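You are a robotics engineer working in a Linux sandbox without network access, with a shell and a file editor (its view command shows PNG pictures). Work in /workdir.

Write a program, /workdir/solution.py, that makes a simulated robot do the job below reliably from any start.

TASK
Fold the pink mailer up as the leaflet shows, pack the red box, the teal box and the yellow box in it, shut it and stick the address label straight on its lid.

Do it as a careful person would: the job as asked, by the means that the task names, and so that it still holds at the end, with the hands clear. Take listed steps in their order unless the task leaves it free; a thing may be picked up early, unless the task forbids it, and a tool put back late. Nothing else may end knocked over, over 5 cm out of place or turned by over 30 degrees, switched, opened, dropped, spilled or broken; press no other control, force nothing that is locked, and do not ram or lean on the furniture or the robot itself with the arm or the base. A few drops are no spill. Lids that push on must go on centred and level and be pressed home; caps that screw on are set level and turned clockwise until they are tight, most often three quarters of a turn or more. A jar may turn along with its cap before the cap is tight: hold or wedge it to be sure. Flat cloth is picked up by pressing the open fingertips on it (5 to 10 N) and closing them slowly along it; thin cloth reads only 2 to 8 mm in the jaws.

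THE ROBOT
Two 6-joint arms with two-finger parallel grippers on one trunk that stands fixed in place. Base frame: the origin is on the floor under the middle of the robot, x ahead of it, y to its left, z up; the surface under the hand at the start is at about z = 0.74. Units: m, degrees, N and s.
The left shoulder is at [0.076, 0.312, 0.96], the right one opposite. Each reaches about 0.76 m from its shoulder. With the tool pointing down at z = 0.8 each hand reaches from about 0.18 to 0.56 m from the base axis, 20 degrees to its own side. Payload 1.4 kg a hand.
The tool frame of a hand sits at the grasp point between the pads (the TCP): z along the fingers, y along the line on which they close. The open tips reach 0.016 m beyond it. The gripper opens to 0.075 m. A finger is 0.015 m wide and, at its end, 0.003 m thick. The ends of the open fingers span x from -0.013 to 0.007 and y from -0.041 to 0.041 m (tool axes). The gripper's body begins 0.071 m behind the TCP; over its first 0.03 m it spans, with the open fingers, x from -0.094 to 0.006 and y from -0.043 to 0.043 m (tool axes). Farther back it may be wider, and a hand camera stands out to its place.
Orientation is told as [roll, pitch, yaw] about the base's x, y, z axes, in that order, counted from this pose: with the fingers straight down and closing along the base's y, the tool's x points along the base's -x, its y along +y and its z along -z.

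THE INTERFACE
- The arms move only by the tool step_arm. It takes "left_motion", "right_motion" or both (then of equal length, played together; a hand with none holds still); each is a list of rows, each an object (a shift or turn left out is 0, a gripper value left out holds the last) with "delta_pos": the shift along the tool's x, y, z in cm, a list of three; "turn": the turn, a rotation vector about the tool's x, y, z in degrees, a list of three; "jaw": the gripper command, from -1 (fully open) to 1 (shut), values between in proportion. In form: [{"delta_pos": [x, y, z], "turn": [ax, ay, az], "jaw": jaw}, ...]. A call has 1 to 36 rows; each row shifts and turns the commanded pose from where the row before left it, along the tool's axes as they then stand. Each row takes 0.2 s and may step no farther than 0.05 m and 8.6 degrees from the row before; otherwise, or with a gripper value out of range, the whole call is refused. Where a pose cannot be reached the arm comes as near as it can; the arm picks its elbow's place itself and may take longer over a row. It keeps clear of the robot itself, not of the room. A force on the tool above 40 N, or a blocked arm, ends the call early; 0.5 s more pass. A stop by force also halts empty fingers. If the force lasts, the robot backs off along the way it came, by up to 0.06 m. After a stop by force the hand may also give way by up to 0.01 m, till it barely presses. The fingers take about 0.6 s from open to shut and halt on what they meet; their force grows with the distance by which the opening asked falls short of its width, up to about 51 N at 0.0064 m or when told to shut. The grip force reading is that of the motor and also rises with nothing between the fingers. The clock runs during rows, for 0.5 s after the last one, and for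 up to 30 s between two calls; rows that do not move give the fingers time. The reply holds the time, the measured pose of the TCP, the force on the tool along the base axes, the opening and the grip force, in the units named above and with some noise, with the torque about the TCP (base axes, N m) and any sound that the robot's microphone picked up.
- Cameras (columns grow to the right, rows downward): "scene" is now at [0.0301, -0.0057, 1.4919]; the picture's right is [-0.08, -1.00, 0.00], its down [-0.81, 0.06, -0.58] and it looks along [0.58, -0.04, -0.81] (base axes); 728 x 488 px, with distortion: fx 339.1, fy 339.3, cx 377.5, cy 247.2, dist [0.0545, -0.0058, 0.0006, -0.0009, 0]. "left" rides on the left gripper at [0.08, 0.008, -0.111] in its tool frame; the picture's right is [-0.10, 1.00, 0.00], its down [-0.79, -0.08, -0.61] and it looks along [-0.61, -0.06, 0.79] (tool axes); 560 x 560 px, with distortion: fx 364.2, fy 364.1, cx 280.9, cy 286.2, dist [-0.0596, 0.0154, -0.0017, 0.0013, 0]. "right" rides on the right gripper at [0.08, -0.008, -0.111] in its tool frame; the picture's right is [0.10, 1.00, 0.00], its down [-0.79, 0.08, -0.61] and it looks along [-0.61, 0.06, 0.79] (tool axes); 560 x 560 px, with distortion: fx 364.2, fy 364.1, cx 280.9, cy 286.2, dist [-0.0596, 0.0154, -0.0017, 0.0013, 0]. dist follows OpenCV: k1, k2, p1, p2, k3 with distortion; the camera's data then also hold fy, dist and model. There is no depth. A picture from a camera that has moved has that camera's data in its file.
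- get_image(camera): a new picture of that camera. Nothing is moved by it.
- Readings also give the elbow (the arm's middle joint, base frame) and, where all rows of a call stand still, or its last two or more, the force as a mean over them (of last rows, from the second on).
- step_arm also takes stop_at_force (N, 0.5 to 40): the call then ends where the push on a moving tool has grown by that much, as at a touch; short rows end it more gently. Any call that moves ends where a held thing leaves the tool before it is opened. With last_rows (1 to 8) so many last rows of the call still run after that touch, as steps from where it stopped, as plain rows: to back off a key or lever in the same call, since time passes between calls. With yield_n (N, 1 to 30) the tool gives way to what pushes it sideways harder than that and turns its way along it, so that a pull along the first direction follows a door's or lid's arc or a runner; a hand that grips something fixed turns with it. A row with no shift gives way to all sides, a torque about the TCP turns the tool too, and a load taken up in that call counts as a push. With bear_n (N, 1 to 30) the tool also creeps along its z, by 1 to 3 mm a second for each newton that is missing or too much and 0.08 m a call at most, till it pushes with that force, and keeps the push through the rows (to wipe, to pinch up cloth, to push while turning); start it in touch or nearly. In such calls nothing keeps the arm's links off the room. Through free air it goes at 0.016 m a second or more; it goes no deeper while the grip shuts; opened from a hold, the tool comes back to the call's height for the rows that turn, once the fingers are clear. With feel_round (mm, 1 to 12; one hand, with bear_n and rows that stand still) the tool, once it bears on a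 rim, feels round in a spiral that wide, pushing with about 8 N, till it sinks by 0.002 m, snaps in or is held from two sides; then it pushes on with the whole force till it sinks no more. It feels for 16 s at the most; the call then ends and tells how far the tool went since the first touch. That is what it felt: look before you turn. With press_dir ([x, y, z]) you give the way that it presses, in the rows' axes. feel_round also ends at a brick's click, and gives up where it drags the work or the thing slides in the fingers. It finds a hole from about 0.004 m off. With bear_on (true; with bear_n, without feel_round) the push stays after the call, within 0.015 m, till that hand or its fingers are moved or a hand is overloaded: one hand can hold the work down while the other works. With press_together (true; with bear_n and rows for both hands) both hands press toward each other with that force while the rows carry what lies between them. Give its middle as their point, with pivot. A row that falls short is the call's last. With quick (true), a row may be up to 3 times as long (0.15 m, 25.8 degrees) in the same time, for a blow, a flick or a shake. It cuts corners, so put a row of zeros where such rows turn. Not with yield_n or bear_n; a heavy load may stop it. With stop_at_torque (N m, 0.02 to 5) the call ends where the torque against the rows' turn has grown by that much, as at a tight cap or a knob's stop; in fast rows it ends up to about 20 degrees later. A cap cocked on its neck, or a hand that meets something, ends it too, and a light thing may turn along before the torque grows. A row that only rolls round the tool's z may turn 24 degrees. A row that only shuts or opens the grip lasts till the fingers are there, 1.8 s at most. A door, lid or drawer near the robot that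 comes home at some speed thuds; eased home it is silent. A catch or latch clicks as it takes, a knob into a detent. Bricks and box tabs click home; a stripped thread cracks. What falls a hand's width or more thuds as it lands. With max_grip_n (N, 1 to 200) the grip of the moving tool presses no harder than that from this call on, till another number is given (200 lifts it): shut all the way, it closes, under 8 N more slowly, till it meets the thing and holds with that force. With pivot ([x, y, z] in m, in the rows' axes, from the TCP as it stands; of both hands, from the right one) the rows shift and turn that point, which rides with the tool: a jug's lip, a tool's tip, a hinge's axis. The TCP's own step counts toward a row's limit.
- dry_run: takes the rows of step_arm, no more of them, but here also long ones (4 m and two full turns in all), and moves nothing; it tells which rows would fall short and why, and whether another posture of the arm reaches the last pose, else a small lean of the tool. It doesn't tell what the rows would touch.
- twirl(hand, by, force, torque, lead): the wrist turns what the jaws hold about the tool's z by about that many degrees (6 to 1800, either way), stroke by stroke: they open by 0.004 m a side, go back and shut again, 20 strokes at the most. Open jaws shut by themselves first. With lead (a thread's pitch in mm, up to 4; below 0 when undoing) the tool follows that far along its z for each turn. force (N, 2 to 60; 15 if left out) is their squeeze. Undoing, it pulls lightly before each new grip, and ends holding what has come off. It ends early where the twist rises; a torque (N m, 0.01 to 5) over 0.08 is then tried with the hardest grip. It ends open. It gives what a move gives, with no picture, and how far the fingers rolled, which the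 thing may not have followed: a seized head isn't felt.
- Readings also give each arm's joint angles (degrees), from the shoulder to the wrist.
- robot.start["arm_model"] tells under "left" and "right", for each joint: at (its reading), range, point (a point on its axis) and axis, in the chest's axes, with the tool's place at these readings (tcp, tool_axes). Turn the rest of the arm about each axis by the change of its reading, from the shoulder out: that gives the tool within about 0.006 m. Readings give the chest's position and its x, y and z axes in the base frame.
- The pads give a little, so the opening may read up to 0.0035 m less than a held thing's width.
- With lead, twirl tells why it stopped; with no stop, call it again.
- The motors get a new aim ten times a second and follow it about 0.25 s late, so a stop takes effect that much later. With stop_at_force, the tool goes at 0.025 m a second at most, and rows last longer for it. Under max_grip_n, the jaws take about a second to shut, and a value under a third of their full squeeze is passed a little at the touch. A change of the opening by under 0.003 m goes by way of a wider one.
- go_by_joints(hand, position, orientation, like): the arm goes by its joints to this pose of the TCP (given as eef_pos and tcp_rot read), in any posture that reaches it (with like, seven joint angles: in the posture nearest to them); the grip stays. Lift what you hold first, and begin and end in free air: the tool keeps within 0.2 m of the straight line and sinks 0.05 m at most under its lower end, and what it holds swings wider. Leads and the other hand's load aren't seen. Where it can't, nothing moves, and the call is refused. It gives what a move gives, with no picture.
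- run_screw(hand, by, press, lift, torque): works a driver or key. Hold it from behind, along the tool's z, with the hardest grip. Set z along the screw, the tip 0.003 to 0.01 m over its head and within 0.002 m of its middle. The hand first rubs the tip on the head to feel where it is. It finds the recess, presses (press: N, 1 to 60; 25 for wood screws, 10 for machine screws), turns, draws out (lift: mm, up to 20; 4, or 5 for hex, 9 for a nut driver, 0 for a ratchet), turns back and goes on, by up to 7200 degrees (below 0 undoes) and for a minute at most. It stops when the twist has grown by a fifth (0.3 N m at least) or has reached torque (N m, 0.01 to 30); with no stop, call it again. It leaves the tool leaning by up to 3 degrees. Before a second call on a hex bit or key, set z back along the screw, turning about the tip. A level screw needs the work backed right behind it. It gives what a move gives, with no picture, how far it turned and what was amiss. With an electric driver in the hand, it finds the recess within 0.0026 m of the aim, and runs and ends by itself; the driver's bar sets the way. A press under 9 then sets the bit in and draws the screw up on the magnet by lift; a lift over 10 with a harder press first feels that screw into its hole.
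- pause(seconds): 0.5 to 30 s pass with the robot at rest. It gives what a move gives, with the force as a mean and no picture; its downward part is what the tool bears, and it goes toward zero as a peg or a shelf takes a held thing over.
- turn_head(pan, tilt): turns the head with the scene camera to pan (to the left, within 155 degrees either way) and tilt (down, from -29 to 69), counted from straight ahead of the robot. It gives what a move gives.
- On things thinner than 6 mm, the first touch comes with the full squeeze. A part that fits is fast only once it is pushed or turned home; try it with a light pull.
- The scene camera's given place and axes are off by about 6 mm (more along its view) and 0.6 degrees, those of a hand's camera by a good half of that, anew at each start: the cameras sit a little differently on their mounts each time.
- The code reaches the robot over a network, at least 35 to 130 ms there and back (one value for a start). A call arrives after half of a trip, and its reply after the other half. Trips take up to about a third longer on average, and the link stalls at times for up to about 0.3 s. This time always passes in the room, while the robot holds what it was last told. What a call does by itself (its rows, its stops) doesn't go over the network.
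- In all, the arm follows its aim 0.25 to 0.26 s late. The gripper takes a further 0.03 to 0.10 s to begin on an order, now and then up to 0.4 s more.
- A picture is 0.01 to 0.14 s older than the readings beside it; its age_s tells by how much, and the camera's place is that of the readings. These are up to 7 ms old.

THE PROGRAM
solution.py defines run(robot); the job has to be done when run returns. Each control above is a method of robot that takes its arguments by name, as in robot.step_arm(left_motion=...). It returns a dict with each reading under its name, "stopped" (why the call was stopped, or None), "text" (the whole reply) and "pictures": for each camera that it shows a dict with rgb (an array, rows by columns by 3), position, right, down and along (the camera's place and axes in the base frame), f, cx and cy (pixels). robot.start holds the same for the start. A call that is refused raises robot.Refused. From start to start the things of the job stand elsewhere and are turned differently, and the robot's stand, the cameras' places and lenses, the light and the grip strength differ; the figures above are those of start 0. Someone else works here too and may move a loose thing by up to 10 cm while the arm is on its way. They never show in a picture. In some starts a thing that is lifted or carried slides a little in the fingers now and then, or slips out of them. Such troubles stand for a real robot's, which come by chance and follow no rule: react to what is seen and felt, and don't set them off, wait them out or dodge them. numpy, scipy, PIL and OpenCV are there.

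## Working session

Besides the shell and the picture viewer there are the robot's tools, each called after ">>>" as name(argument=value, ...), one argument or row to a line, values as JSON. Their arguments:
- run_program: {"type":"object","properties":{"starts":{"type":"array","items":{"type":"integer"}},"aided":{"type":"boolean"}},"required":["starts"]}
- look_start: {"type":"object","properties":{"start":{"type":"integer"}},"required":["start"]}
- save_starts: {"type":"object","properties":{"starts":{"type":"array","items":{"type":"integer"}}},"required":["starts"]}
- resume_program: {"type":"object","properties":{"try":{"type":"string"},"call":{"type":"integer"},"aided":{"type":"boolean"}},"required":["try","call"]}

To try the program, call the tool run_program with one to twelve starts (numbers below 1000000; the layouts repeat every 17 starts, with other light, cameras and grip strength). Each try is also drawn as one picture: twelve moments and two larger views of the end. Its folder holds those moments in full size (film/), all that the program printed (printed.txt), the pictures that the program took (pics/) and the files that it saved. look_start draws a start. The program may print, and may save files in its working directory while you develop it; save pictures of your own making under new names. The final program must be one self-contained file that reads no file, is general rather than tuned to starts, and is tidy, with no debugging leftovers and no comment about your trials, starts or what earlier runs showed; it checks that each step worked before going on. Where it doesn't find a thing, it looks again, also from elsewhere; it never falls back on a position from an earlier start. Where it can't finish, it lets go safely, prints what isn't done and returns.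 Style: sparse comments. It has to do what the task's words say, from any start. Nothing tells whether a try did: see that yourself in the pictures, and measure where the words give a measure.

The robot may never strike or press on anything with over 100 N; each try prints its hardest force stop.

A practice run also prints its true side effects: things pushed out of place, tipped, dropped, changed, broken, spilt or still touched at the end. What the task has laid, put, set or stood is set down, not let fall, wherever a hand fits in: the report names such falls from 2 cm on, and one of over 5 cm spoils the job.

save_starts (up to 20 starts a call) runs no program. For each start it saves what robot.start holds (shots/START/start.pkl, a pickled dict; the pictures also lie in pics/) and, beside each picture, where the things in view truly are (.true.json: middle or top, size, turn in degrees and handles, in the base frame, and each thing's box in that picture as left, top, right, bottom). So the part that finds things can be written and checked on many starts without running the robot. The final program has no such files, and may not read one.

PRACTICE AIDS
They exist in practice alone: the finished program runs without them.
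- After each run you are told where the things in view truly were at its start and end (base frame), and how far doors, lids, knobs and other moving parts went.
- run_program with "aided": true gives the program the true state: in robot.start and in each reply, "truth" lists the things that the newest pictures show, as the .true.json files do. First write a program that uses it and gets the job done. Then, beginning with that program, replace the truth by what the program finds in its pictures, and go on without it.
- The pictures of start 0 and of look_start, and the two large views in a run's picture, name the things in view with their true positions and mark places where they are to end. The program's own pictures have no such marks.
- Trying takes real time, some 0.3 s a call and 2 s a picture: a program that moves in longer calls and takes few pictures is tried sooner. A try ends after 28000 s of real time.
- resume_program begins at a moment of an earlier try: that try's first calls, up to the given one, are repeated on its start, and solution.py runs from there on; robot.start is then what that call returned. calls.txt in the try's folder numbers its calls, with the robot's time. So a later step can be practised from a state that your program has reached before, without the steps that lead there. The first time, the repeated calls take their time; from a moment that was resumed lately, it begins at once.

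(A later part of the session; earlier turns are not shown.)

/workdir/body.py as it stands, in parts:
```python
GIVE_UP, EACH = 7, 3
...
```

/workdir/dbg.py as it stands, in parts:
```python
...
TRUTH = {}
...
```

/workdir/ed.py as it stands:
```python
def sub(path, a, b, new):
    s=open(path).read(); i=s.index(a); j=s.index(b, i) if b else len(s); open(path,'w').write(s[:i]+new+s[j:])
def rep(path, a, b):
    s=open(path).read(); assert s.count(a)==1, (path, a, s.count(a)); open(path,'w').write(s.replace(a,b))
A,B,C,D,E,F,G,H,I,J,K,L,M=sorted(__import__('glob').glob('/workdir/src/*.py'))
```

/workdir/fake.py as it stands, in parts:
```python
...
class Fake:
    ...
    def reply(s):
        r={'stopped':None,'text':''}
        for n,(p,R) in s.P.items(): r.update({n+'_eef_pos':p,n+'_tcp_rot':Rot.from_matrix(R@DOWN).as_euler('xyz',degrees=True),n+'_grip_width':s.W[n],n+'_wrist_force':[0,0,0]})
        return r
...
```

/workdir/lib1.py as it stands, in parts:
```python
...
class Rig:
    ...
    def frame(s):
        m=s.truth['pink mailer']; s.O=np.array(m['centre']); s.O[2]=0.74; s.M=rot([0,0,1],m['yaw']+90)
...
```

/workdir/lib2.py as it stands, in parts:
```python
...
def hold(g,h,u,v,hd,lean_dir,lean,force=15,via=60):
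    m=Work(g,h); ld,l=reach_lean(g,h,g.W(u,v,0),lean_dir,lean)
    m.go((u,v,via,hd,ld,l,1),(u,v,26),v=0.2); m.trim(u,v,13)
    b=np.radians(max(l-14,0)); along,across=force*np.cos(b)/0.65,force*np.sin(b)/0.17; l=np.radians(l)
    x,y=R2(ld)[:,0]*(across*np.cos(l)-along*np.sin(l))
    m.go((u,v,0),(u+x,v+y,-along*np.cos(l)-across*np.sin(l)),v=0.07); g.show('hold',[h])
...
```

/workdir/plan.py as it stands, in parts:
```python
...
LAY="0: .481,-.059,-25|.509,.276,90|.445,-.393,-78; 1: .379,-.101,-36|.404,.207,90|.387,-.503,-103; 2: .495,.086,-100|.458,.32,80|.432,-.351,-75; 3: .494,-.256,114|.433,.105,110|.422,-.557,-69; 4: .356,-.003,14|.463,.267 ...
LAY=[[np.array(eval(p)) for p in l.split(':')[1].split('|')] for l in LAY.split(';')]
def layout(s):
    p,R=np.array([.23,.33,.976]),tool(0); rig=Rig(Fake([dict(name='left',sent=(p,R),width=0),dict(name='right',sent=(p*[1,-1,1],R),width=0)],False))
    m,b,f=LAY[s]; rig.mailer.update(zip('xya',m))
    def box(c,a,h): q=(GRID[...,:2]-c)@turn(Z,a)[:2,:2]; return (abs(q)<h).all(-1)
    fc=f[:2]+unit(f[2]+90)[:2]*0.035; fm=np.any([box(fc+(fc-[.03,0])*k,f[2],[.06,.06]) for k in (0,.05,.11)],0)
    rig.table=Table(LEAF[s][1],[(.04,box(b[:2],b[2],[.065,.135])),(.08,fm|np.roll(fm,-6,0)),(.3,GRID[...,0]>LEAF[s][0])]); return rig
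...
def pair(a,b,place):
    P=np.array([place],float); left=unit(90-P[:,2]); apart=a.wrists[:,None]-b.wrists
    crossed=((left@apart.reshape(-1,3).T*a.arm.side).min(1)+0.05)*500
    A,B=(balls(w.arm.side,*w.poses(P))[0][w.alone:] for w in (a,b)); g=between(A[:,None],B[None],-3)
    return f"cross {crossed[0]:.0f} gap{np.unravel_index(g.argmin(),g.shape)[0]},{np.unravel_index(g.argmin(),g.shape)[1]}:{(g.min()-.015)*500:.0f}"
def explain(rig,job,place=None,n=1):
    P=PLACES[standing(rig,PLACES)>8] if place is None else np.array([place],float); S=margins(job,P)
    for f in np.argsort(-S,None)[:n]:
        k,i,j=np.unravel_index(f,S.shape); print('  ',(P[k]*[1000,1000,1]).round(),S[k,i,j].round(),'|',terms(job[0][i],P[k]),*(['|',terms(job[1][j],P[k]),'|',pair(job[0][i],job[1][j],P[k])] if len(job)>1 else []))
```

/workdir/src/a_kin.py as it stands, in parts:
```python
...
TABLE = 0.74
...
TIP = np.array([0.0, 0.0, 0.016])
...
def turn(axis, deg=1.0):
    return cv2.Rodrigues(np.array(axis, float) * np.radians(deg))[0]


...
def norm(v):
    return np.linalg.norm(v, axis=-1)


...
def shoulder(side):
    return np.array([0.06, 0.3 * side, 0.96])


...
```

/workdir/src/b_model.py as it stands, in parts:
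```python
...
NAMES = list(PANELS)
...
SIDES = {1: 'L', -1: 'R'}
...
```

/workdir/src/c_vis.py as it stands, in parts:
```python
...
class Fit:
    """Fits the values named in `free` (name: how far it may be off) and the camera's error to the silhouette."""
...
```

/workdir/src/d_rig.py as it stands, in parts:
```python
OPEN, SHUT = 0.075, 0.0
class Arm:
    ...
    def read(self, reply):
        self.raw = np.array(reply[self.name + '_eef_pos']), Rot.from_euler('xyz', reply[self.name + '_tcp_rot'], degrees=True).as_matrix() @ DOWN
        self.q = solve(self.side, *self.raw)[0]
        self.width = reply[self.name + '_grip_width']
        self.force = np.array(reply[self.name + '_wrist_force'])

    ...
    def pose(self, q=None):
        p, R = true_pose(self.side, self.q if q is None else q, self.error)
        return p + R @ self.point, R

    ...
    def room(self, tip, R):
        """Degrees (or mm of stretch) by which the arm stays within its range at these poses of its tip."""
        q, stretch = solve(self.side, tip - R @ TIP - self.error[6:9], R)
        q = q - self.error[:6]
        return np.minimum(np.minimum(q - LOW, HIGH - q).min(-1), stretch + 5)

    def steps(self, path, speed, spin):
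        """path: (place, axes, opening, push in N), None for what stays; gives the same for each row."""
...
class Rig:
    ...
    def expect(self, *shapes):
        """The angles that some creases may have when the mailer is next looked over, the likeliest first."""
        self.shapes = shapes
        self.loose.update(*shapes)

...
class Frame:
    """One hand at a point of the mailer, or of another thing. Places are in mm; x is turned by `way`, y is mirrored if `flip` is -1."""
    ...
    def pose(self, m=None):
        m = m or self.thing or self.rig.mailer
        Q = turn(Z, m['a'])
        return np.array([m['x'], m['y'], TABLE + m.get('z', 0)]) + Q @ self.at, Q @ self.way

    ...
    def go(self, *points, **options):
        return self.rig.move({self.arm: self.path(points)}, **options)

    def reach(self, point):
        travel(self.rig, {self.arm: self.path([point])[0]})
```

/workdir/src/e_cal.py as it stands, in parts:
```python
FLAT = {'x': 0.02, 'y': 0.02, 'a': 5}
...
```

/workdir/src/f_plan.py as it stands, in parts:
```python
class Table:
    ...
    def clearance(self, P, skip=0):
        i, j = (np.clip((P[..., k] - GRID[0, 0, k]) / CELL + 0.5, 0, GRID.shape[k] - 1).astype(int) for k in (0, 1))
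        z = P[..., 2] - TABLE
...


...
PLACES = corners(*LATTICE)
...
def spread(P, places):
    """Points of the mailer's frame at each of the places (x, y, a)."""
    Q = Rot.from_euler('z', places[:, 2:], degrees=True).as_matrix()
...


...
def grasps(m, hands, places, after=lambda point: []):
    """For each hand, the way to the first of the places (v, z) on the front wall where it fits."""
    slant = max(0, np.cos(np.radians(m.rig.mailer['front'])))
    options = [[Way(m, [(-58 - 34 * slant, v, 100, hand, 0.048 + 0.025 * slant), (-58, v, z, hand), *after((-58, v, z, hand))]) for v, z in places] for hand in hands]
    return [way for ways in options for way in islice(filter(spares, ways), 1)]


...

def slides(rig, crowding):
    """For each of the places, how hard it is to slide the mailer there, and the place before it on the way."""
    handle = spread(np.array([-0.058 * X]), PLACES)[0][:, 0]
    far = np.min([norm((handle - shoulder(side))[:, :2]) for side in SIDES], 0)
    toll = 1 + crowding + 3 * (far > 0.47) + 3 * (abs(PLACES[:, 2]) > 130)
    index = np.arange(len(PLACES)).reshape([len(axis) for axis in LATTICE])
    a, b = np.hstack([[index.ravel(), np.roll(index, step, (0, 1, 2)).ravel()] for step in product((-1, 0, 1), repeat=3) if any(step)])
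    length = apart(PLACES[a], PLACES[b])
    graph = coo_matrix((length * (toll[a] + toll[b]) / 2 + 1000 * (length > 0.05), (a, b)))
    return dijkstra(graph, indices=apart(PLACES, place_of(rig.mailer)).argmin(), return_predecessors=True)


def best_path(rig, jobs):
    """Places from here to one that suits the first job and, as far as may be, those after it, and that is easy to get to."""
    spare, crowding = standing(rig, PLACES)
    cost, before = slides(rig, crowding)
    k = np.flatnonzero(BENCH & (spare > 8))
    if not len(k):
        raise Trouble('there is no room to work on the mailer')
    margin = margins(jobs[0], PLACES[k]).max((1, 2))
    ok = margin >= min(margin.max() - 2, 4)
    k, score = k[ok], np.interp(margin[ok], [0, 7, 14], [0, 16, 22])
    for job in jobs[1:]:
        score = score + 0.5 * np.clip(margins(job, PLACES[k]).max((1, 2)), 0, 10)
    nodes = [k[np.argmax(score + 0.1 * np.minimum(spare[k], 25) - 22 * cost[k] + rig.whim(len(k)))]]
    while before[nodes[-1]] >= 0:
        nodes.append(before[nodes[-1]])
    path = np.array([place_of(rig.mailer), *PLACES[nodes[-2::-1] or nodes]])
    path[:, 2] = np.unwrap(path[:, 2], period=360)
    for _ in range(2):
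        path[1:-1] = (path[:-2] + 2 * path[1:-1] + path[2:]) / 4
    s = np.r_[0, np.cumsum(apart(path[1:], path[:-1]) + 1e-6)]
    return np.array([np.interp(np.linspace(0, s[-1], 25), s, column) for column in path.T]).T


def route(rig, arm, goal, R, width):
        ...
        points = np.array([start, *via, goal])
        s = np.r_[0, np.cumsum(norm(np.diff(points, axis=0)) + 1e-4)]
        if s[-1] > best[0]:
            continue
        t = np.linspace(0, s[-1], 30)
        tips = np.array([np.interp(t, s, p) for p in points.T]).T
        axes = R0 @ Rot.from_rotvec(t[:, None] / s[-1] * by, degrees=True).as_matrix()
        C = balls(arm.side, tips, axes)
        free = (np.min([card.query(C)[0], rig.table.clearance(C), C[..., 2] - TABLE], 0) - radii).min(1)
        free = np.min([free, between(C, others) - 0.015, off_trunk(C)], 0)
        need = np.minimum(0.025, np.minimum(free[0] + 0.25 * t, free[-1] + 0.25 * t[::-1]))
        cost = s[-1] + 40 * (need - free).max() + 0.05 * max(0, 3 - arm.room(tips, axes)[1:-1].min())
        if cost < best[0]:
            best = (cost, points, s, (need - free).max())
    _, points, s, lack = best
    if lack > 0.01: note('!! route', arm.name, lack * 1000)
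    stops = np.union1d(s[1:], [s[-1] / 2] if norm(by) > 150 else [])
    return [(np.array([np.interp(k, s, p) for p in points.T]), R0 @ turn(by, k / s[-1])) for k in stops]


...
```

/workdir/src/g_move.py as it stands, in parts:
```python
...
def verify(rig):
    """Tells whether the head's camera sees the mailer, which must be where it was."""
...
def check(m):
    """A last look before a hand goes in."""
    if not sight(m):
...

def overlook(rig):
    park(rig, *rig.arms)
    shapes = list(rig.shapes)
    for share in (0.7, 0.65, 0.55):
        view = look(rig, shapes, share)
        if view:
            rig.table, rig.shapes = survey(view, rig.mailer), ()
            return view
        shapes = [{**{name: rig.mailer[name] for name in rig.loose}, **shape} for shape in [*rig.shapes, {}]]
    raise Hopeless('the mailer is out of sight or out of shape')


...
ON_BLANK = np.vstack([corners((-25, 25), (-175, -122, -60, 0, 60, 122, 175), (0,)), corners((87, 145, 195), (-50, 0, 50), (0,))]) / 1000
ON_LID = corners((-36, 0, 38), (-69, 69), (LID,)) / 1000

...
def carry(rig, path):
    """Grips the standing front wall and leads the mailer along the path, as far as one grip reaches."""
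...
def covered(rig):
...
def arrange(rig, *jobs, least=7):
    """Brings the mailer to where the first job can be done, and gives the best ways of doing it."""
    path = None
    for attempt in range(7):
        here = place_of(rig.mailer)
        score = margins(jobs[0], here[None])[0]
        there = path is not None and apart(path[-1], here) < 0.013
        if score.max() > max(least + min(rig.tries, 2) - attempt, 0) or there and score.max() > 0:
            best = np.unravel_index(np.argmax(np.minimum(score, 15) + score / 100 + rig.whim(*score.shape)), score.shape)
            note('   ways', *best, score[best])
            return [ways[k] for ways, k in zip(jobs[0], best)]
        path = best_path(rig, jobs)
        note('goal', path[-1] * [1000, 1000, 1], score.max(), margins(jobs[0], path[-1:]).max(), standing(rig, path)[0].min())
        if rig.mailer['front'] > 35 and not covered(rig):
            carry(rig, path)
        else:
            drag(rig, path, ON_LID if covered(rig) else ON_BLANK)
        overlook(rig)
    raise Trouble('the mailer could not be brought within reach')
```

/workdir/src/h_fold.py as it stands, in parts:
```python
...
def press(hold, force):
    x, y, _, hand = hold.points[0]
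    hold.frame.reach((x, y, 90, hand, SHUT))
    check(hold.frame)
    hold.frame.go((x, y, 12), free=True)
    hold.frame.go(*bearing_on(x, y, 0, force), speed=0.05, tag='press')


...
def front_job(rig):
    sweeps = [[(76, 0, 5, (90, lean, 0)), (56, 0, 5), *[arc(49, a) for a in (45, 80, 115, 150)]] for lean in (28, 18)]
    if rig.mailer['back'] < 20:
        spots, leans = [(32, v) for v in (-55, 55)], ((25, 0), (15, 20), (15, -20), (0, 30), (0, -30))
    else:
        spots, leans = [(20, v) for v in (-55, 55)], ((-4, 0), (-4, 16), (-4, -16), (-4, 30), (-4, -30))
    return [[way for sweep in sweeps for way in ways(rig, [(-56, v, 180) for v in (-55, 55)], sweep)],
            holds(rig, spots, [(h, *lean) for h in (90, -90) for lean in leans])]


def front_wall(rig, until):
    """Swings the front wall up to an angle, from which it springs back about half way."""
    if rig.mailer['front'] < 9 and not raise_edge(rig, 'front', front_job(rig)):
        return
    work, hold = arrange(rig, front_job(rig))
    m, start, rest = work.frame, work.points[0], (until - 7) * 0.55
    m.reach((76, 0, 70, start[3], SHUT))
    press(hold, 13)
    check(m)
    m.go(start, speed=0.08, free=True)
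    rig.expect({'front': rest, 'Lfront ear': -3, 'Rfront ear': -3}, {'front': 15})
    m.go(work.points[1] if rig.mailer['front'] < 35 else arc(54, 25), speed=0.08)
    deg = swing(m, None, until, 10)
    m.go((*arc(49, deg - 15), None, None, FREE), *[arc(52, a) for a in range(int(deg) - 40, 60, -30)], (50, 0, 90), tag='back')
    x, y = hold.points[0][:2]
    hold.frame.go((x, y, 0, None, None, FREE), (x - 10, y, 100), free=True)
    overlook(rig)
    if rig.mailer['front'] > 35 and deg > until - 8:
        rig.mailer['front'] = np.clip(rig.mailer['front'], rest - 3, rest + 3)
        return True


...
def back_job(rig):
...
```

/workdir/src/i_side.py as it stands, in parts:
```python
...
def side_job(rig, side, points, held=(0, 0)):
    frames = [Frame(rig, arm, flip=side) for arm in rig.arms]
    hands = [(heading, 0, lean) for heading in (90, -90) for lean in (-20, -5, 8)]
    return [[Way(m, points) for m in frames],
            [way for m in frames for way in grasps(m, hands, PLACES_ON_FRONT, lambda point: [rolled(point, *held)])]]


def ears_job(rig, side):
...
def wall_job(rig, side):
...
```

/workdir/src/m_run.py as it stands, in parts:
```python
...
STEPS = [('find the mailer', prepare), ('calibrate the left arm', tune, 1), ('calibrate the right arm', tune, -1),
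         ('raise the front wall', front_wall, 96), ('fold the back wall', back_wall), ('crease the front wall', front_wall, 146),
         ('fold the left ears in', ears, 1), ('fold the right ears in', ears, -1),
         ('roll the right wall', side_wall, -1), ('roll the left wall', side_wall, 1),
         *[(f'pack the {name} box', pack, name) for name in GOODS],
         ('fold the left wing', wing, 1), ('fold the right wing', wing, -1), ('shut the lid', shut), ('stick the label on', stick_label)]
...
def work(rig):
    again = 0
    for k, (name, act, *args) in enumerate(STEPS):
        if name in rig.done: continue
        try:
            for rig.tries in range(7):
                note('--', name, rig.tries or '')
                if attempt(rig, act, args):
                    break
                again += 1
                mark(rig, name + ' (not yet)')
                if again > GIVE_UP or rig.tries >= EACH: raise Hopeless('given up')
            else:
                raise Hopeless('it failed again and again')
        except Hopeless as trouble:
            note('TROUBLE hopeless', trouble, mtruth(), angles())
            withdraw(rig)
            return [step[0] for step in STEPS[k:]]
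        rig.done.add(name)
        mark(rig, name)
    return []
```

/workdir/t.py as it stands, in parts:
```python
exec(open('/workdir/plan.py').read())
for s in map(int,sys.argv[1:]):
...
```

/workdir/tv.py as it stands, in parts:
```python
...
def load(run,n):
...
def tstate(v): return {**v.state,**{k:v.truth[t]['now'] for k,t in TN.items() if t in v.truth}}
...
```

```bash
cd /workdir; cat > smoke.py <<'E'
exec(open('/workdir/plan.py').read())
import types
V=len(sys.argv)>2 and sys.argv[1]=='v'
LOG=[]
def note(*a):
    if a[0] in ('goal','carry','drag','   ways','TROUBLE','TROUBLE hopeless','!! route','!! room','--'): LOG.append(' '.join((np.array2string(x.round(),precision=0).replace('.','') if isinstance(x,np.ndarray) else f'{x:.0f}' if isinstance(x,float) else str(x)) for x in (a if a[0] not in('carry','drag') else (a[0],a[-1]))).replace('  ',' ').strip())
mtruth=angles=goods=lambda:''; TRUTH={}; GIVE_UP,EACH=3,2
def mark(*a): pass
Fake.turn_head=lambda s,**k:s.reply()
ROWS=[0,0]
_sa=Fake.step_arm
def sa(s,**k):
    n=max(len(k.get('left_motion',[])),len(k.get('right_motion',[]))); assert 0<n<=36; json.dumps({a:b for a,b in k.items()}); ROWS[0]+=1; ROWS[1]+=n; return _sa(s,**k)
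Fake.step_arm=sa
_mv=Rig.move
def mv(self,paths,speed=0.15,spin=30,tag=None,**k):
    for arm,path in paths.items():
        arm.point=k.get('point',TIP); m=min(arm.room(p+R@(TIP-arm.point),R) for p,R,*_ in arm.steps(path,speed,spin))
        if m<1: note('!! room',arm.name,round(m),tag)
    return _mv(self,paths,speed,spin,**k)
Rig.move=mv; Rig.view=lambda s,arm=None:'view'
def look(rig,shapes=(),share=0): rig.mailer={**rig.mailer,**(shapes[0] if shapes else {})}; return 'view'
def peek(m,shapes=({},)): return types.SimpleNamespace(state={**m.rig.mailer,**shapes[0]},e=np.zeros(6))
def clamp(m,p): m.go((*p[:3],None,SHUT),wait=3)
_drag=drag
def drag(rig,path,spots): _drag(rig,path,spots)
for s in map(int,sys.argv[1+V:]):
    rig=layout(s); survey=lambda v,st:rig.table; t=time.time(); LOG.clear(); ROWS[:]=0,0
    for a in rig.arms: a.lag=a.lag*0
    rig.done|={x[0] for x in STEPS[:3]}|{x[0] for x in STEPS if 'pack' in x[0]}
    f=LAY[s][2]; lab=dict(x=f[0],y=f[1],a=f[2]+90)
    see_label=lambda v,near,reach,*a: lab if np.hypot(*(near[:2]-f[:2]))<0.02 or reach>0.1 else dict(zip('xya',near))
    rig.clicks=2
    left=work(rig)
    out=' | '.join(LOG).replace('-- ','\n  ').replace('the ','').replace('goal ','')
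    print(s,left[:1],'calls',ROWS[0],'sim',round(ROWS[0]*0.6+ROWS[1]*0.2),'cpu',round(time.time()-t),'carry',out.count('carry'),'drag',out.count('drag'),out if V else [l for l in LOG if l.startswith(('TR','!!')) and not (l.startswith('!! route') and float(l.split()[-1])<15)],flush=True)
E
python3 smoke.py v 11 2>&1 | cut -c1-330
```

```text
11 [] calls 442 sim 752 cpu 21 carry 10 drag 2 
  raise front wall | [410 -40 -30] 4 15 17 | drag 25 | [410 -40 -30] 4 15 40 | drag 25 | ways 13 20 12 | ways 3 0 16 | ways 13 20 12 | 
  fold back wall | [410 40 -70] -99 17 24 | carry 25 | ways 2 6 17 | ways 2 0 32 | ways 2 6 17 | 
  crease front wall | [410 -60 -70] -5 14 24 | carry 25 | ways 5 20 14 | 
  fold left ears in | [410 -80  0] -99 15 24 | carry 25 | ways 0 9 15 | 
  fold right ears in | [410 -20 -20] -4 6 20 | carry 25 | ways 1 3 6 | 
  roll right wall | [410 -40 10] -7 7 20 | carry 25 | ways 1 0 7 | ways 5 0 44 | 
  roll right wall 1 | [410 -60 10] 7 7 35 | carry 25 | ways 1 0 7 | ways 5 0 45 | 
  roll left wall | [410 -60 -20] -8 7 55 | carry 25 | ways 0 5 7 | ways 2 0 35 | 
  roll left wall 1 | [425 -60 -20] 7 7 112 | carry 25 | ways 0 5 7 | ways 1 0 22 | 
  fold left wing | [395 -40  0] -95 27 124 | carry 25 | ways 0 5 27 | 
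  fold right wing | ways 1 0 20 | 
  shut lid | [380 -20 80] -102 17 62 | carry 25 | !! route left 26 | ways 0 0 17 | ways 1 0 20 | 
  stick label on | ways 0 0 17
```

```bash
cd /workdir; cat > z1.py <<'E'
exec(open('/workdir/tv.py').read())
np.set_printoptions(precision=0,suppress=True)
D=[]
for s in (0,2,6,7,13,15,8):
    run=f'089_start{s}'
    for f in sorted(glob.glob(f'runs/{run}/v*.pkl'))[24:75:2]:
        n=int(f[-7:-4]); v=load(run,n)
        if v.cam=='scene' or v.truth['pink mailer']['tilt']>2.5: continue
        st=tstate(v); ref=Fit(v,st,{},(0.008,1.0))
        if ref.share<0.8 or ref.count<50: continue
        loose=[k for k in NAMES[1:] if v.state.get(k)]
        fit=Fit(v,v.state,{**FLAT,**dict.fromkeys(loose,3)},(0.004,0.4))
        tip=v.p+v.pivot
        def local(f):
            m=f.state; return turn(Z,m['a']).T@(tip+f.e[:3]-[m['x'],m['y'],0])*1000
        D.append([*(local(fit)-local(ref)),ref.e[2]*1000,fit.count,fit.share*100])
D=np.array(D); print(len(D)); print('rms xyz err',np.sqrt((D[:,:3]**2).mean(0)).round(1).tolist(),'uncorrected z',np.sqrt((D[:,3]**2).mean()).round(1)); print(D[np.argsort(-abs(D[:,:3]).max(1))[:8]])
E
python3 z1.py
```

```text
66
rms xyz err [1.1, 0.7, 1.4] uncorrected z 2.5
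[[  1.   1.  -6.   2. 139.  89.]
 [  1.  -2.  -5.   4. 209.  86.]
 [ -5.  -0.   2.  -2.  73.  52.]
 [ -3.   0.   1.  -1.  76.  62.]
 [ -0.   2.  -3.   4.  74.  90.]
 [ -0.   0.   3.  -5. 117.  81.]
 [ -3.   0.   1.  -1.  92.  65.]
 [  0.   0.  -2.   4.  78.  89.]]
```

```bash
cd /workdir; cat > x1.py <<'E'
exec(open('/workdir/plan.py').read())
rig=layout(11); rig.mailer.update(front=76,back=80,lid=-3)
for n,j in (('earL',ears_job(rig,1)),('earR',ears_job(rig,-1))): print(n); explain(rig,j,n=2)
rig.mailer.update({n+p:86 for n in 'LR' for p in ('front ear','back ear')})
for n,j in (('wR',wall_job(rig,-1)),('wL',wall_job(rig,1))): print(n); explain(rig,j,n=2)
E
sed -i 's/standing(rig,PLACES)>8/(standing(rig,PLACES)[0]>8)\&BENCH/; s/apart=a.wrists/ap=a.wrists/; s/left@apart/left@ap/' plan.py; python3 x1.py
```

```text
earL
   [ 410. -100.    0.] 15.0 | l+1 (0, 0, 44) j5@8:17 st@0:26 cl8@10:15 tr@10:19 | r+1 (-90, 0, -20) j5@0:19 st@0:224 cl10@1:44 tr@0:72 | cross 148 gap8,1:17
   [410. -80.   0.] 15.0 | l+1 (0, 0, 44) j5@8:19 st@0:28 cl8@10:15 tr@10:19 | r+1 (-90, 0, -20) j5@0:15 st@0:223 cl4@1:53 tr@0:72 | cross 148 gap8,1:17
earR
   [470. -20. -10.] 15.0 | r-1 (0, 0, 44) j5@8:22 st@0:24 cl6@2:22 tr@10:39 | l-1 (-90, 0, -20) j5@0:15 st@0:117 cl12@1:32 tr@0:134 | cross 149 gap8,1:17
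   [455. -20. -10.] 14.0 | r-1 (0, 0, 44) j5@8:22 st@0:39 cl6@1:18 tr@10:30 | l-1 (-90, 0, -20) j5@0:14 st@0:131 cl12@1:31 tr@0:124 | cross 149 gap8,1:17
wR
   [380. -80.  10.] 7.0 | r-1  j2@13:35 st@0:156 cl17@1:10 tr@12:38 | l-1 (90, 0, -20) j2@2:38 st@0:128 cl4@2:32 tr@2:32 | cross 100 gap12,1:4
   [440. -80.  10.] 7.0 | r-1  j3@0:37 st@0:104 cl17@1:10 tr@12:80 | l-1 (90, 0, -20) j3@0:46 st@0:90 cl8@2:50 tr@2:73 | cross 100 gap12,1:4
wL
   [455. -80. -20.] 7.0 | l+1  j3@0:33 st@0:44 cl17@1:40 tr@12:105 | r+1 (90, 0, -20) j2@2:28 st@0:168 cl3@2:56 tr@2:68 | cross 94 gap12,1:4
   [395. -40. -20.] 7.0 | l+1  j3@0:41 st@0:104 cl17@2:30 tr@12:63 | r+1 (90, 0, -20) j2@2:21 st@0:195 cl6@2:29 tr@2:28 | cross 94 gap12,1:4
```

```bash
cd /workdir; cat > e2.py <<'E'
from ed import *
rep(I, "for lean in (-20, -5, 8)]", "for lean in (-28, -18, -5, 8)]")
rep(H, "    work, hold = arrange(rig, front_job(rig))\n", "    work, hold = arrange(rig, front_job(rig), *[ears_job(rig, 1)] * (rig.mailer['back'] > 20))\n")
E
python3 e2.py; python3 x1.py | tail -6; cat > x2.py <<'E'
exec(open('/workdir/plan.py').read())
rig=layout(11); rig.mailer.update(front=50,back=80,lid=-3)
j=front_job(rig); print(len(j[1])); explain(rig,j,n=1)
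for p in ((.41,-.08,0),(.38,-.08,0),(.44,-.08,-10),(.41,-.08,-20)): explain(rig,j,p)
rig.mailer.update(front=50,back=0,lid=0); print([ (w.points[0]) for w in back_job(rig)[1] if w.arm.side>0])
E
python3 x2.py; (python3 smoke.py 0 1 2 3 4 5 6 7 8 & python3 smoke.py 9 10 11 12 13 14 15 16; wait) 2>&1 | cut -c1-330
```

```text
wR
   [425. -40.  10.] 18.0 | r-1  j3@0:42 st@0:124 cl16@1:19 tr@12:69 | l-1 (90, 0, -28) j2@2:32 st@0:155 cl8@2:20 tr@2:59 | cross 113 gap12,1:12
   [440. -40.  10.] 18.0 | r-1  j3@0:41 st@0:111 cl16@1:19 tr@12:80 | l-1 (90, 0, -28) j2@2:35 st@0:144 cl8@2:19 tr@2:66 | cross 113 gap12,1:12
wL
   [440. -60. -20.] 18.0 | l+1  j3@0:35 st@0:61 cl18@1:38 tr@12:94 | r+1 (90, 0, -28) j2@2:21 st@0:200 cl3@2:43 tr@2:50 | cross 106 gap12,1:12
   [425. -40. -20.] 18.0 | l+1  j3@0:37 st@0:77 cl18@1:31 tr@12:84 | r+1 (90, 0, -28) j2@2:20 st@0:203 cl4@2:39 tr@2:46 | cross 106 gap12,1:12
36
   [ 395. -120.  110.] 16.0 | r+1 (90, 18, 0) j3@0:25 st@0:28 cl8@0:25 tr@5:132 | l+1 (90, -4, 16) j5@0:26 st@0:23 cl13@0:32 tr@0:24 | cross 19 gap5,0:10
   [410. -80.   0.] 1.0 | l+1 (90, 18, 0) j3@4:49 st@5:77 cl4@0:14 tr@0:11 | r+1 (-90, -4, -16) j5@0:16 st@0:173 cl4@0:53 tr@0:129 | cross 104 gap4,0:-5
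   [380. -80.   0.] -3.0 | l+1 (90, 18, 0) j3@5:22 st@5:-3 cl13@0:-5 tr@0:-10 | r+1 (-90, -4, -16) j5@0:15 st@0:203 cl4@0:53 tr@0:108 | cross 49 gap5,0:-27
   [440. -80. -10.] 4.0 | r-1 (90, 28, 0) j2@0:42 st@5:191 cl4@0:14 tr@0:18 | l+1 (90, -4, 30) j5@0:9 st@0:80 cl4@0:62 tr@0:164 | cross 101 gap4,0:0
   [410. -80. -20.] 2.0 | l-1 (90, 18, 0) j5@0:2 st@5:135 cl8@0:35 tr@0:28 | r+1 (90, -4, -30) j2@0:50 st@0:217 cl8@0:41 tr@0:111 | cross 135 gap5,0:4
[(-12, -55, 0, (90, -26, 0)), (-12, -55, 0, (90, -24, -20)), (-12, -55, 0, (-90, -26, 0)), (-12, -55, 0, (-90, -24, 20)), (-12, -55, 0, (-90, -24, -20)), (-12, 55, 0, (90, -26, 0)), (-12, 55, 0, (90, -24, 20)), (-12, 55, 0, (90, -24, -20)), (-12, 55, 0, (-90, -26, 0)), (-12, 55, 0, (-90, -24, 20))]
0 [] calls 405 sim 683 cpu 12 carry 4 drag 2 ['!! route right 24', '!! route right 20', '!! route left 26']
9 [] calls 411 sim 704 cpu 14 carry 5 drag 2 ['!! route right 22', '!! route left 32']
1 [] calls 405 sim 690 cpu 13 carry 5 drag 1 ['!! route left 32']
10 [] calls 412 sim 692 cpu 12 carry 7 drag 0 ['!! route right 20', '!! room left -9 None']
2 [] calls 413 sim 697 cpu 13 carry 5 drag 2 ['!! route right 22', '!! route left 28']
11 [] calls 405 sim 683 cpu 12 carry 4 drag 2 ['!! route right 17', '!! route right 20', '!! route left 30']
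3 ['raise the front wall'] calls 24 sim 49 cpu 8 carry 0 drag 7 ['TROUBLE the hands cannot slide the mailer', 'TROUBLE the hands cannot slide the mailer', 'TROUBLE the hands cannot slide the mailer', 'TROUBLE hopeless given up']
12 [] calls 429 sim 741 cpu 15 carry 7 drag 3 ['!! route right 16', '!! route left 32', '!! room right -3 None', '!! room right -2 None', '!! room right -2 None']
4 [] calls 405 sim 689 cpu 11 carry 4 drag 2 ['!! room right -7 None', '!! route left 27']
13 [] calls 418 sim 718 cpu 14 carry 7 drag 1 ['!! room right 1 None', '!! route right 18', '!! route left 32']
5 [] calls 406 sim 690 cpu 12 carry 6 drag 0 ['!! route right 15', '!! route right 20', '!! route left 34']
14 [] calls 411 sim 703 cpu 15 carry 5 drag 2 ['!! route right 22', '!! route left 32']
6 [] calls 417 sim 711 cpu 14 carry 6 drag 2 ['!! route right 21', '!! route left 32']
7 [] calls 417 sim 711 cpu 13 carry 6 drag 2 ['!! route right 15', '!! route left 32']
15 [] calls 406 sim 697 cpu 14 carry 5 drag 1 ['!! route right 22', '!! route left 32']
8 [] calls 424 sim 725 cpu 14 carry 7 drag 2 ['!! route right 15', '!! route left 26']
16 [] calls 412 sim 713 cpu 13 carry 7 drag 0 ['!! route right 23', '!! route left 34']
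```

```bash
cd /workdir; sed -i 's/spots, leans = \[(20, v) for v in (-55, 55)\]/spots, leans = [(20, v) for v in (-70, 70)]/' src/h_fold.py; python3 x2.py | head -6; python3 smoke.py v 3 0 2>&1 | cut -c1-430; python3 - <<'E'
import re
s=open('/workdir/src/f_plan.py').read()
i=s.index("        free = (np.min([card"); print(s[i:i+700])
E
```

```text
36
   [ 425. -240.  -70.] 20.0 | l+1 (90, 28, 0) j5@0:21 st@5:26 cl13@0:29 tr@0:22 | r+1 (90, -4, 0) j3@0:35 st@0:45 cl8@0:46 tr@0:151 | cross 39 gap5,0:12
   [410. -80.   0.] -1.0 | l+1 (90, 18, 0) j3@4:49 st@5:77 cl4@0:14 tr@0:11 | r+1 (90, -4, -16) j3@0:56 st@0:89 cl12@0:107 tr@0:128 | cross -1 gap5,0:-24
   [380. -80.   0.] -3.0 | l+1 (90, 18, 0) j3@5:22 st@5:-3 cl13@0:-5 tr@0:-10 | r+1 (-90, -4, -16) j5@0:17 st@0:205 cl4@0:42 tr@0:108 | cross 57 gap5,0:-27
   [440. -80. -10.] 10.0 | l+1 (90, 28, 0) j2@0:60 st@5:103 cl4@0:17 tr@0:21 | r+1 (-90, -4, -30) j5@0:11 st@0:190 cl4@0:20 tr@0:129 | cross 138 gap4,0:4
   [410. -80. -20.] 2.0 | l-1 (90, 18, 0) j5@0:2 st@5:135 cl8@0:35 tr@0:28 | r+1 (90, -4, -16) j2@0:59 st@0:185 cl8@0:42 tr@0:112 | cross 121 gap5,0:6
3 ['raise the front wall'] calls 24 sim 49 cpu 6 carry 0 drag 7 
  raise front wall | [ 410 -240  40] -20 15 8 | drag 13 | [ 410 -240  40] -10 15 26 | drag 8 | [ 410 -240  40] -15 15 35 | drag 4 | [ 410 -240  40] -19 15 38 | drag 0 | TROUBLE hands cannot slide mailer | 
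  raise front wall 1 | [ 410 -220  40] -19 19 31 | drag 4 | [ 410 -240  40] -22 15 38 | drag 0 | TROUBLE hands cannot slide mailer | 
  raise front wall 2 | [ 410 -240  40] -22 15 38 | drag 0 | TROUBLE hands cannot slide mailer | TROUBLE hopeless given up
0 [] calls 405 sim 683 cpu 11 carry 4 drag 2 
  raise front wall | ways 13 22 20 | [455 -60 -40] -17 14 24 | drag 25 | [455 -60 -40] 6 14 24 | drag 25 | ways 3 0 11 | ways 13 22 18 | 
  fold back wall | [410 60 -80] -99 10 20 | carry 25 | ways 2 6 10 | ways 2 0 23 | ways 2 6 10 | 
  crease front wall | [440 -80 10] -3 15 20 | carry 25 | !! route right 24 | ways 2 15 15 | 
  fold left ears in | ways 0 12 10 | 
  fold right ears in | [410 -60  0] -66 8 25 | carry 25 | ways 1 0 8 | !! route right 20 | 
  roll right wall | ways 1 0 12 | ways 3 0 43 | 
  roll right wall 1 | ways 1 0 12 | ways 5 0 40 | 
  roll left wall | ways 0 7 18 | ways 1 0 33 | 
  roll left wall 1 | ways 0 7 18 | ways 2 0 24 | 
  fold left wing | ways 0 7 28 | 
  fold right wing | ways 1 0 17 | 
  shut lid | [395  0 80] -124 22 26 | carry 25 | !! route left 26 | ways 0 0 22 | ways 1 0 17 | 
  stick label on | ways 0 0 22
        free = (np.min([card.query(C)[0], rig.table.clearance(C), C[..., 2] - TABLE], 0) - radii).min(1)
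        free = np.min([free, between(C, others) - 0.015, off_trunk(C)], 0)
        need = np.minimum(0.025, np.minimum(free[0] + 0.25 * t, free[-1] + 0.25 * t[::-1]))
        cost = s[-1] + 40 * (need - free).max() + 0.05 * max(0, 3 - arm.room(tips, axes)[1:-1].min())
        if cost < best[0]:
            best = (cost, points, s, (need - free).max())
    _, points, s, lack = best
    if lack > 0.01: note('!! route', arm.name, lack * 1000)
    stops = np.union1d(s[1:], [s[-1] / 2] if norm(by) > 150 else [])
    return [(np.array([np.interp(k, s, p) for p in points.T]), R0 @ turn(by, k / s
```

```bash
cd /workdir; cat > e3.py <<'E'
from ed import *
sub(F, "def slides(", "    index = np.arange", '''def slides(rig, toll):
    """For each of the places, how hard it is to slide the mailer there, and the place before it on the way."""
''')
rep(F, "def best_path(rig, jobs):", "def best_path(rig, jobs, spots):")
rep(F, "    cost, before = slides(rig, crowding)\n", '''    P = spread(spots, PLACES)[0]
    far = np.array([(norm((P - shoulder(side))[..., :2]) + (P[..., 0] < 0.27)).min(1) for side in SIDES])
    awkward = far.max(0) > 0.52 if len(spots) > 1 else (far.min(0) > 0.47) | (abs(PLACES[:, 2]) > 130)
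    cost, before = slides(rig, 1 + crowding + 6 * awkward)
''')
rep(G, """        path = best_path(rig, jobs)
""", """        spots = ON_LID if covered(rig) else ON_FRONT if rig.mailer['front'] > 35 else ON_BLANK
        path = best_path(rig, jobs, spots)
""")
sub(G, "        if rig.mailer['front'] > 35 and not", "        overlook(rig)\n    raise", """        if spots is ON_FRONT:
            carry(rig, path)
        else:
            drag(rig, path, spots)
""")
rep(G, "ON_LID = corners", "ON_FRONT = np.array([-0.058 * X])\nON_LID = corners")
rep(F, "            best = (cost, points, s, (need - free).max())\n", "            best = (cost, points, s, (need - free).max()); k = (need - free).argmax(); F = np.array([card.query(C[k])[0], rig.table.clearance(C[k]), C[k, :, 2] - TABLE]) - radii; dbg = (k, len(via), np.array(np.unravel_index(F.argmin(), F.shape)), F.min() * 1000, free[k] * 1000, free[0] * 1000, free[-1] * 1000)\n")
rep(F, "note('!! route', arm.name, lack * 1000)", "note('!! route', arm.name, *dbg, lack * 1000)")
E
python3 e3.py; python3 smoke.py v 3 2>&1 | cut -c1-430 | head -8;  python3 smoke.py 0 5 11 | cut -c1-400
```

```text
3 [] calls 454 sim 808 cpu 23 carry 10 drag 4 
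  raise front wall | [ 410 -240  40] -20 15 8 | drag 20 | [ 410 -240  40] -7 15 14 | drag 15 | [ 410 -240  40] -10 15 32 | drag 25 | [ 410 -240  40] -4 15 38 | drag 25 | ways 10 18 10 | ways 6 0 14 | ways 10 18 10 | 
  fold back wall | [ 410 -100 -80] -99 7 17 | carry 18 | [ 410 -100 -80] -99 7 17 | carry 25 | ways 6 4 7 | ways 6 0 34 | ways 6 4 7 | !! room left -1 gone | 
  crease front wall | [ 425 -160 -70] -4 14 17 | carry 25 | ways 8 27 14 | !! route right 17 3 [ 0 18] 58 8 61 6 17 | !! route right 11 3 [ 0 13] -6 -6 36 88 31 | 
  fold left ears in | [ 365 -240  0] -99 3 21 | carry 25 | ways 0 12 3 | 
  fold right ears in | [ 455 -180 -20] -13 8 16 | carry 25 | ways 1 0 8 | !! route right 26 1 [ 0 17] 0 0 66 7 17 | 
  roll right wall | [ 380 -240  0] 3 10 16 | carry 25 | ways 1 0 10 | ways 3 0 51 | 
  roll right wall 1 | ways 1 0 10 | ways 4 0 49 | 
0 [] calls 405 sim 683 cpu 11 carry 4 drag 2 ['!! route right 16 1 [ 1 18] 1 1 61 21 24', '!! route right 25 2 [ 1 16] 3 3 66 7 20', '!! route left 8 1 [ 1 18] -1 -1 11 68 26']
5 [] calls 406 sim 695 cpu 12 carry 6 drag 0 ['!! route right 19 1 [ 0 13] 62 6 88 24 19', '!! route right 11 3 [ 0 13] -4 -4 36 88 29', '!! room right 0 None', '!! route right 24 1 [ 1 16] 3 3 66 7 20', '!! route left 14 1 [ 0 16] -9 -9 12 68 34']
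11 [] calls 405 sim 683 cpu 13 carry 4 drag 2 ['!! route right 18 1 [ 0 16] 8 8 61 21 17', '!! route right 25 2 [ 1 16] 3 3 66 7 20', '!! route left 7 3 [ 1 18] -5 -5 11 68 30']
```

```bash
cd /workdir; cat > e4.py <<'E'
from ed import *
rep(H, "    hold.frame.reach((x, y, 90, hand, SHUT))\n    check(hold.frame)\n    hold.frame.go((x, y, 12), free=True)\n", "    hold.frame.reach((x - 22, y, 95, hand, SHUT))\n    check(hold.frame)\n    hold.frame.go((x, y, 60), (x, y, 12), free=True)\n")
E
python3 e4.py; cat > z2.py <<'E'
exec(open('/workdir/plan.py').read())
mtruth=angles=lambda:''; short=lambda k:k
rig=layout(0); rig.nview=0; V={}
Rig.view=lambda s,arm=None: V[bool(arm)]
V[True],V[False]=load('089_start0',52),load('089_start0',51); rig.mailer=V[True].state; rig.loose={k for k in NAMES[1:] if rig.mailer[k]}
m=Frame(rig,rig.left); check(m); print(m.thing, m.pose()[0]); print(bool(verify(rig))); rig.expect({'front':50},{'front':15}); overlook(rig); print({k:round(v,2) for k,v in rig.mailer.items() if v})
E
python3 z2.py 2>&1 | cut -c1-250; python3 smoke.py 11 | cut -c1-300; ./mk
```

```text
   peek 0 l [-2.1623 -2.415   0.0171] e [ 0.0868  0.097   1.6532  0.0037 -0.0074  0.0014] 67 0.8701298701298701 | 
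{'x': np.float64(0.45180632817229355), 'y': np.float64(-0.0454993803140429), 'z': np.float64(-0.0016531611732421108), 'a': np.float64(-10.871006223335854)} [ 0.4518 -0.0455  0.7383]
   look 0 s [-0.0132  0.0052  0.004 ] Lback ear80 Lfront ear78 Rback ear-15 Rfront ear-3 back79 flap7 front76 lid-2 334 1.0 |  
True
   look 0 s [-0.0317  0.0147 -0.0244] Lback ear80 Lfront ear78 Rback ear-15 Rfront ear0 back79 flap7 front63 lid-2 429 1.0 |  
{'front': np.float64(62.89), 'back': np.float64(79.31), 'lid': np.float64(-2.65), 'flap': np.float64(6.74), 'Lfront ear': np.float64(78.0), 'Lback ear': np.float64(80.4), 'Rfront ear': np.float64(0.19), 'Rback ear': np.float64(-14.84), 'x': np.float6
11 [] calls 405 sim 684 cpu 13 carry 4 drag 2 ['!! route right 18 1 [ 0 16] 8 8 61 21 17', '!! route right 25 2 [ 1 16] 3 3 66 7 20', '!! route left 7 3 [ 1 18] -5 -5 11 68 30']
undefined STATE in restore
unused ['ConvexHull', 'Counter', 'LABEL', 'on_lid', 'pack', 'sys']
twice {'Rig'}
09:29:07
```

```bash
cd /workdir; cat > e5.py <<'E'
from ed import *
rep(F, "slant = max(0, np.cos(np.radians(m.rig.mailer['front'])))", "slant = np.cos(np.radians(np.clip(m.rig.mailer['front'] - 20 * m.rig.tries, 40, 90)))")
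E
python3 e5.py; ./mk
```

```text
undefined STATE in restore
unused ['ConvexHull', 'Counter', 'LABEL', 'on_lid', 'pack', 'sys']
twice {'Rig'}
09:29:20
```

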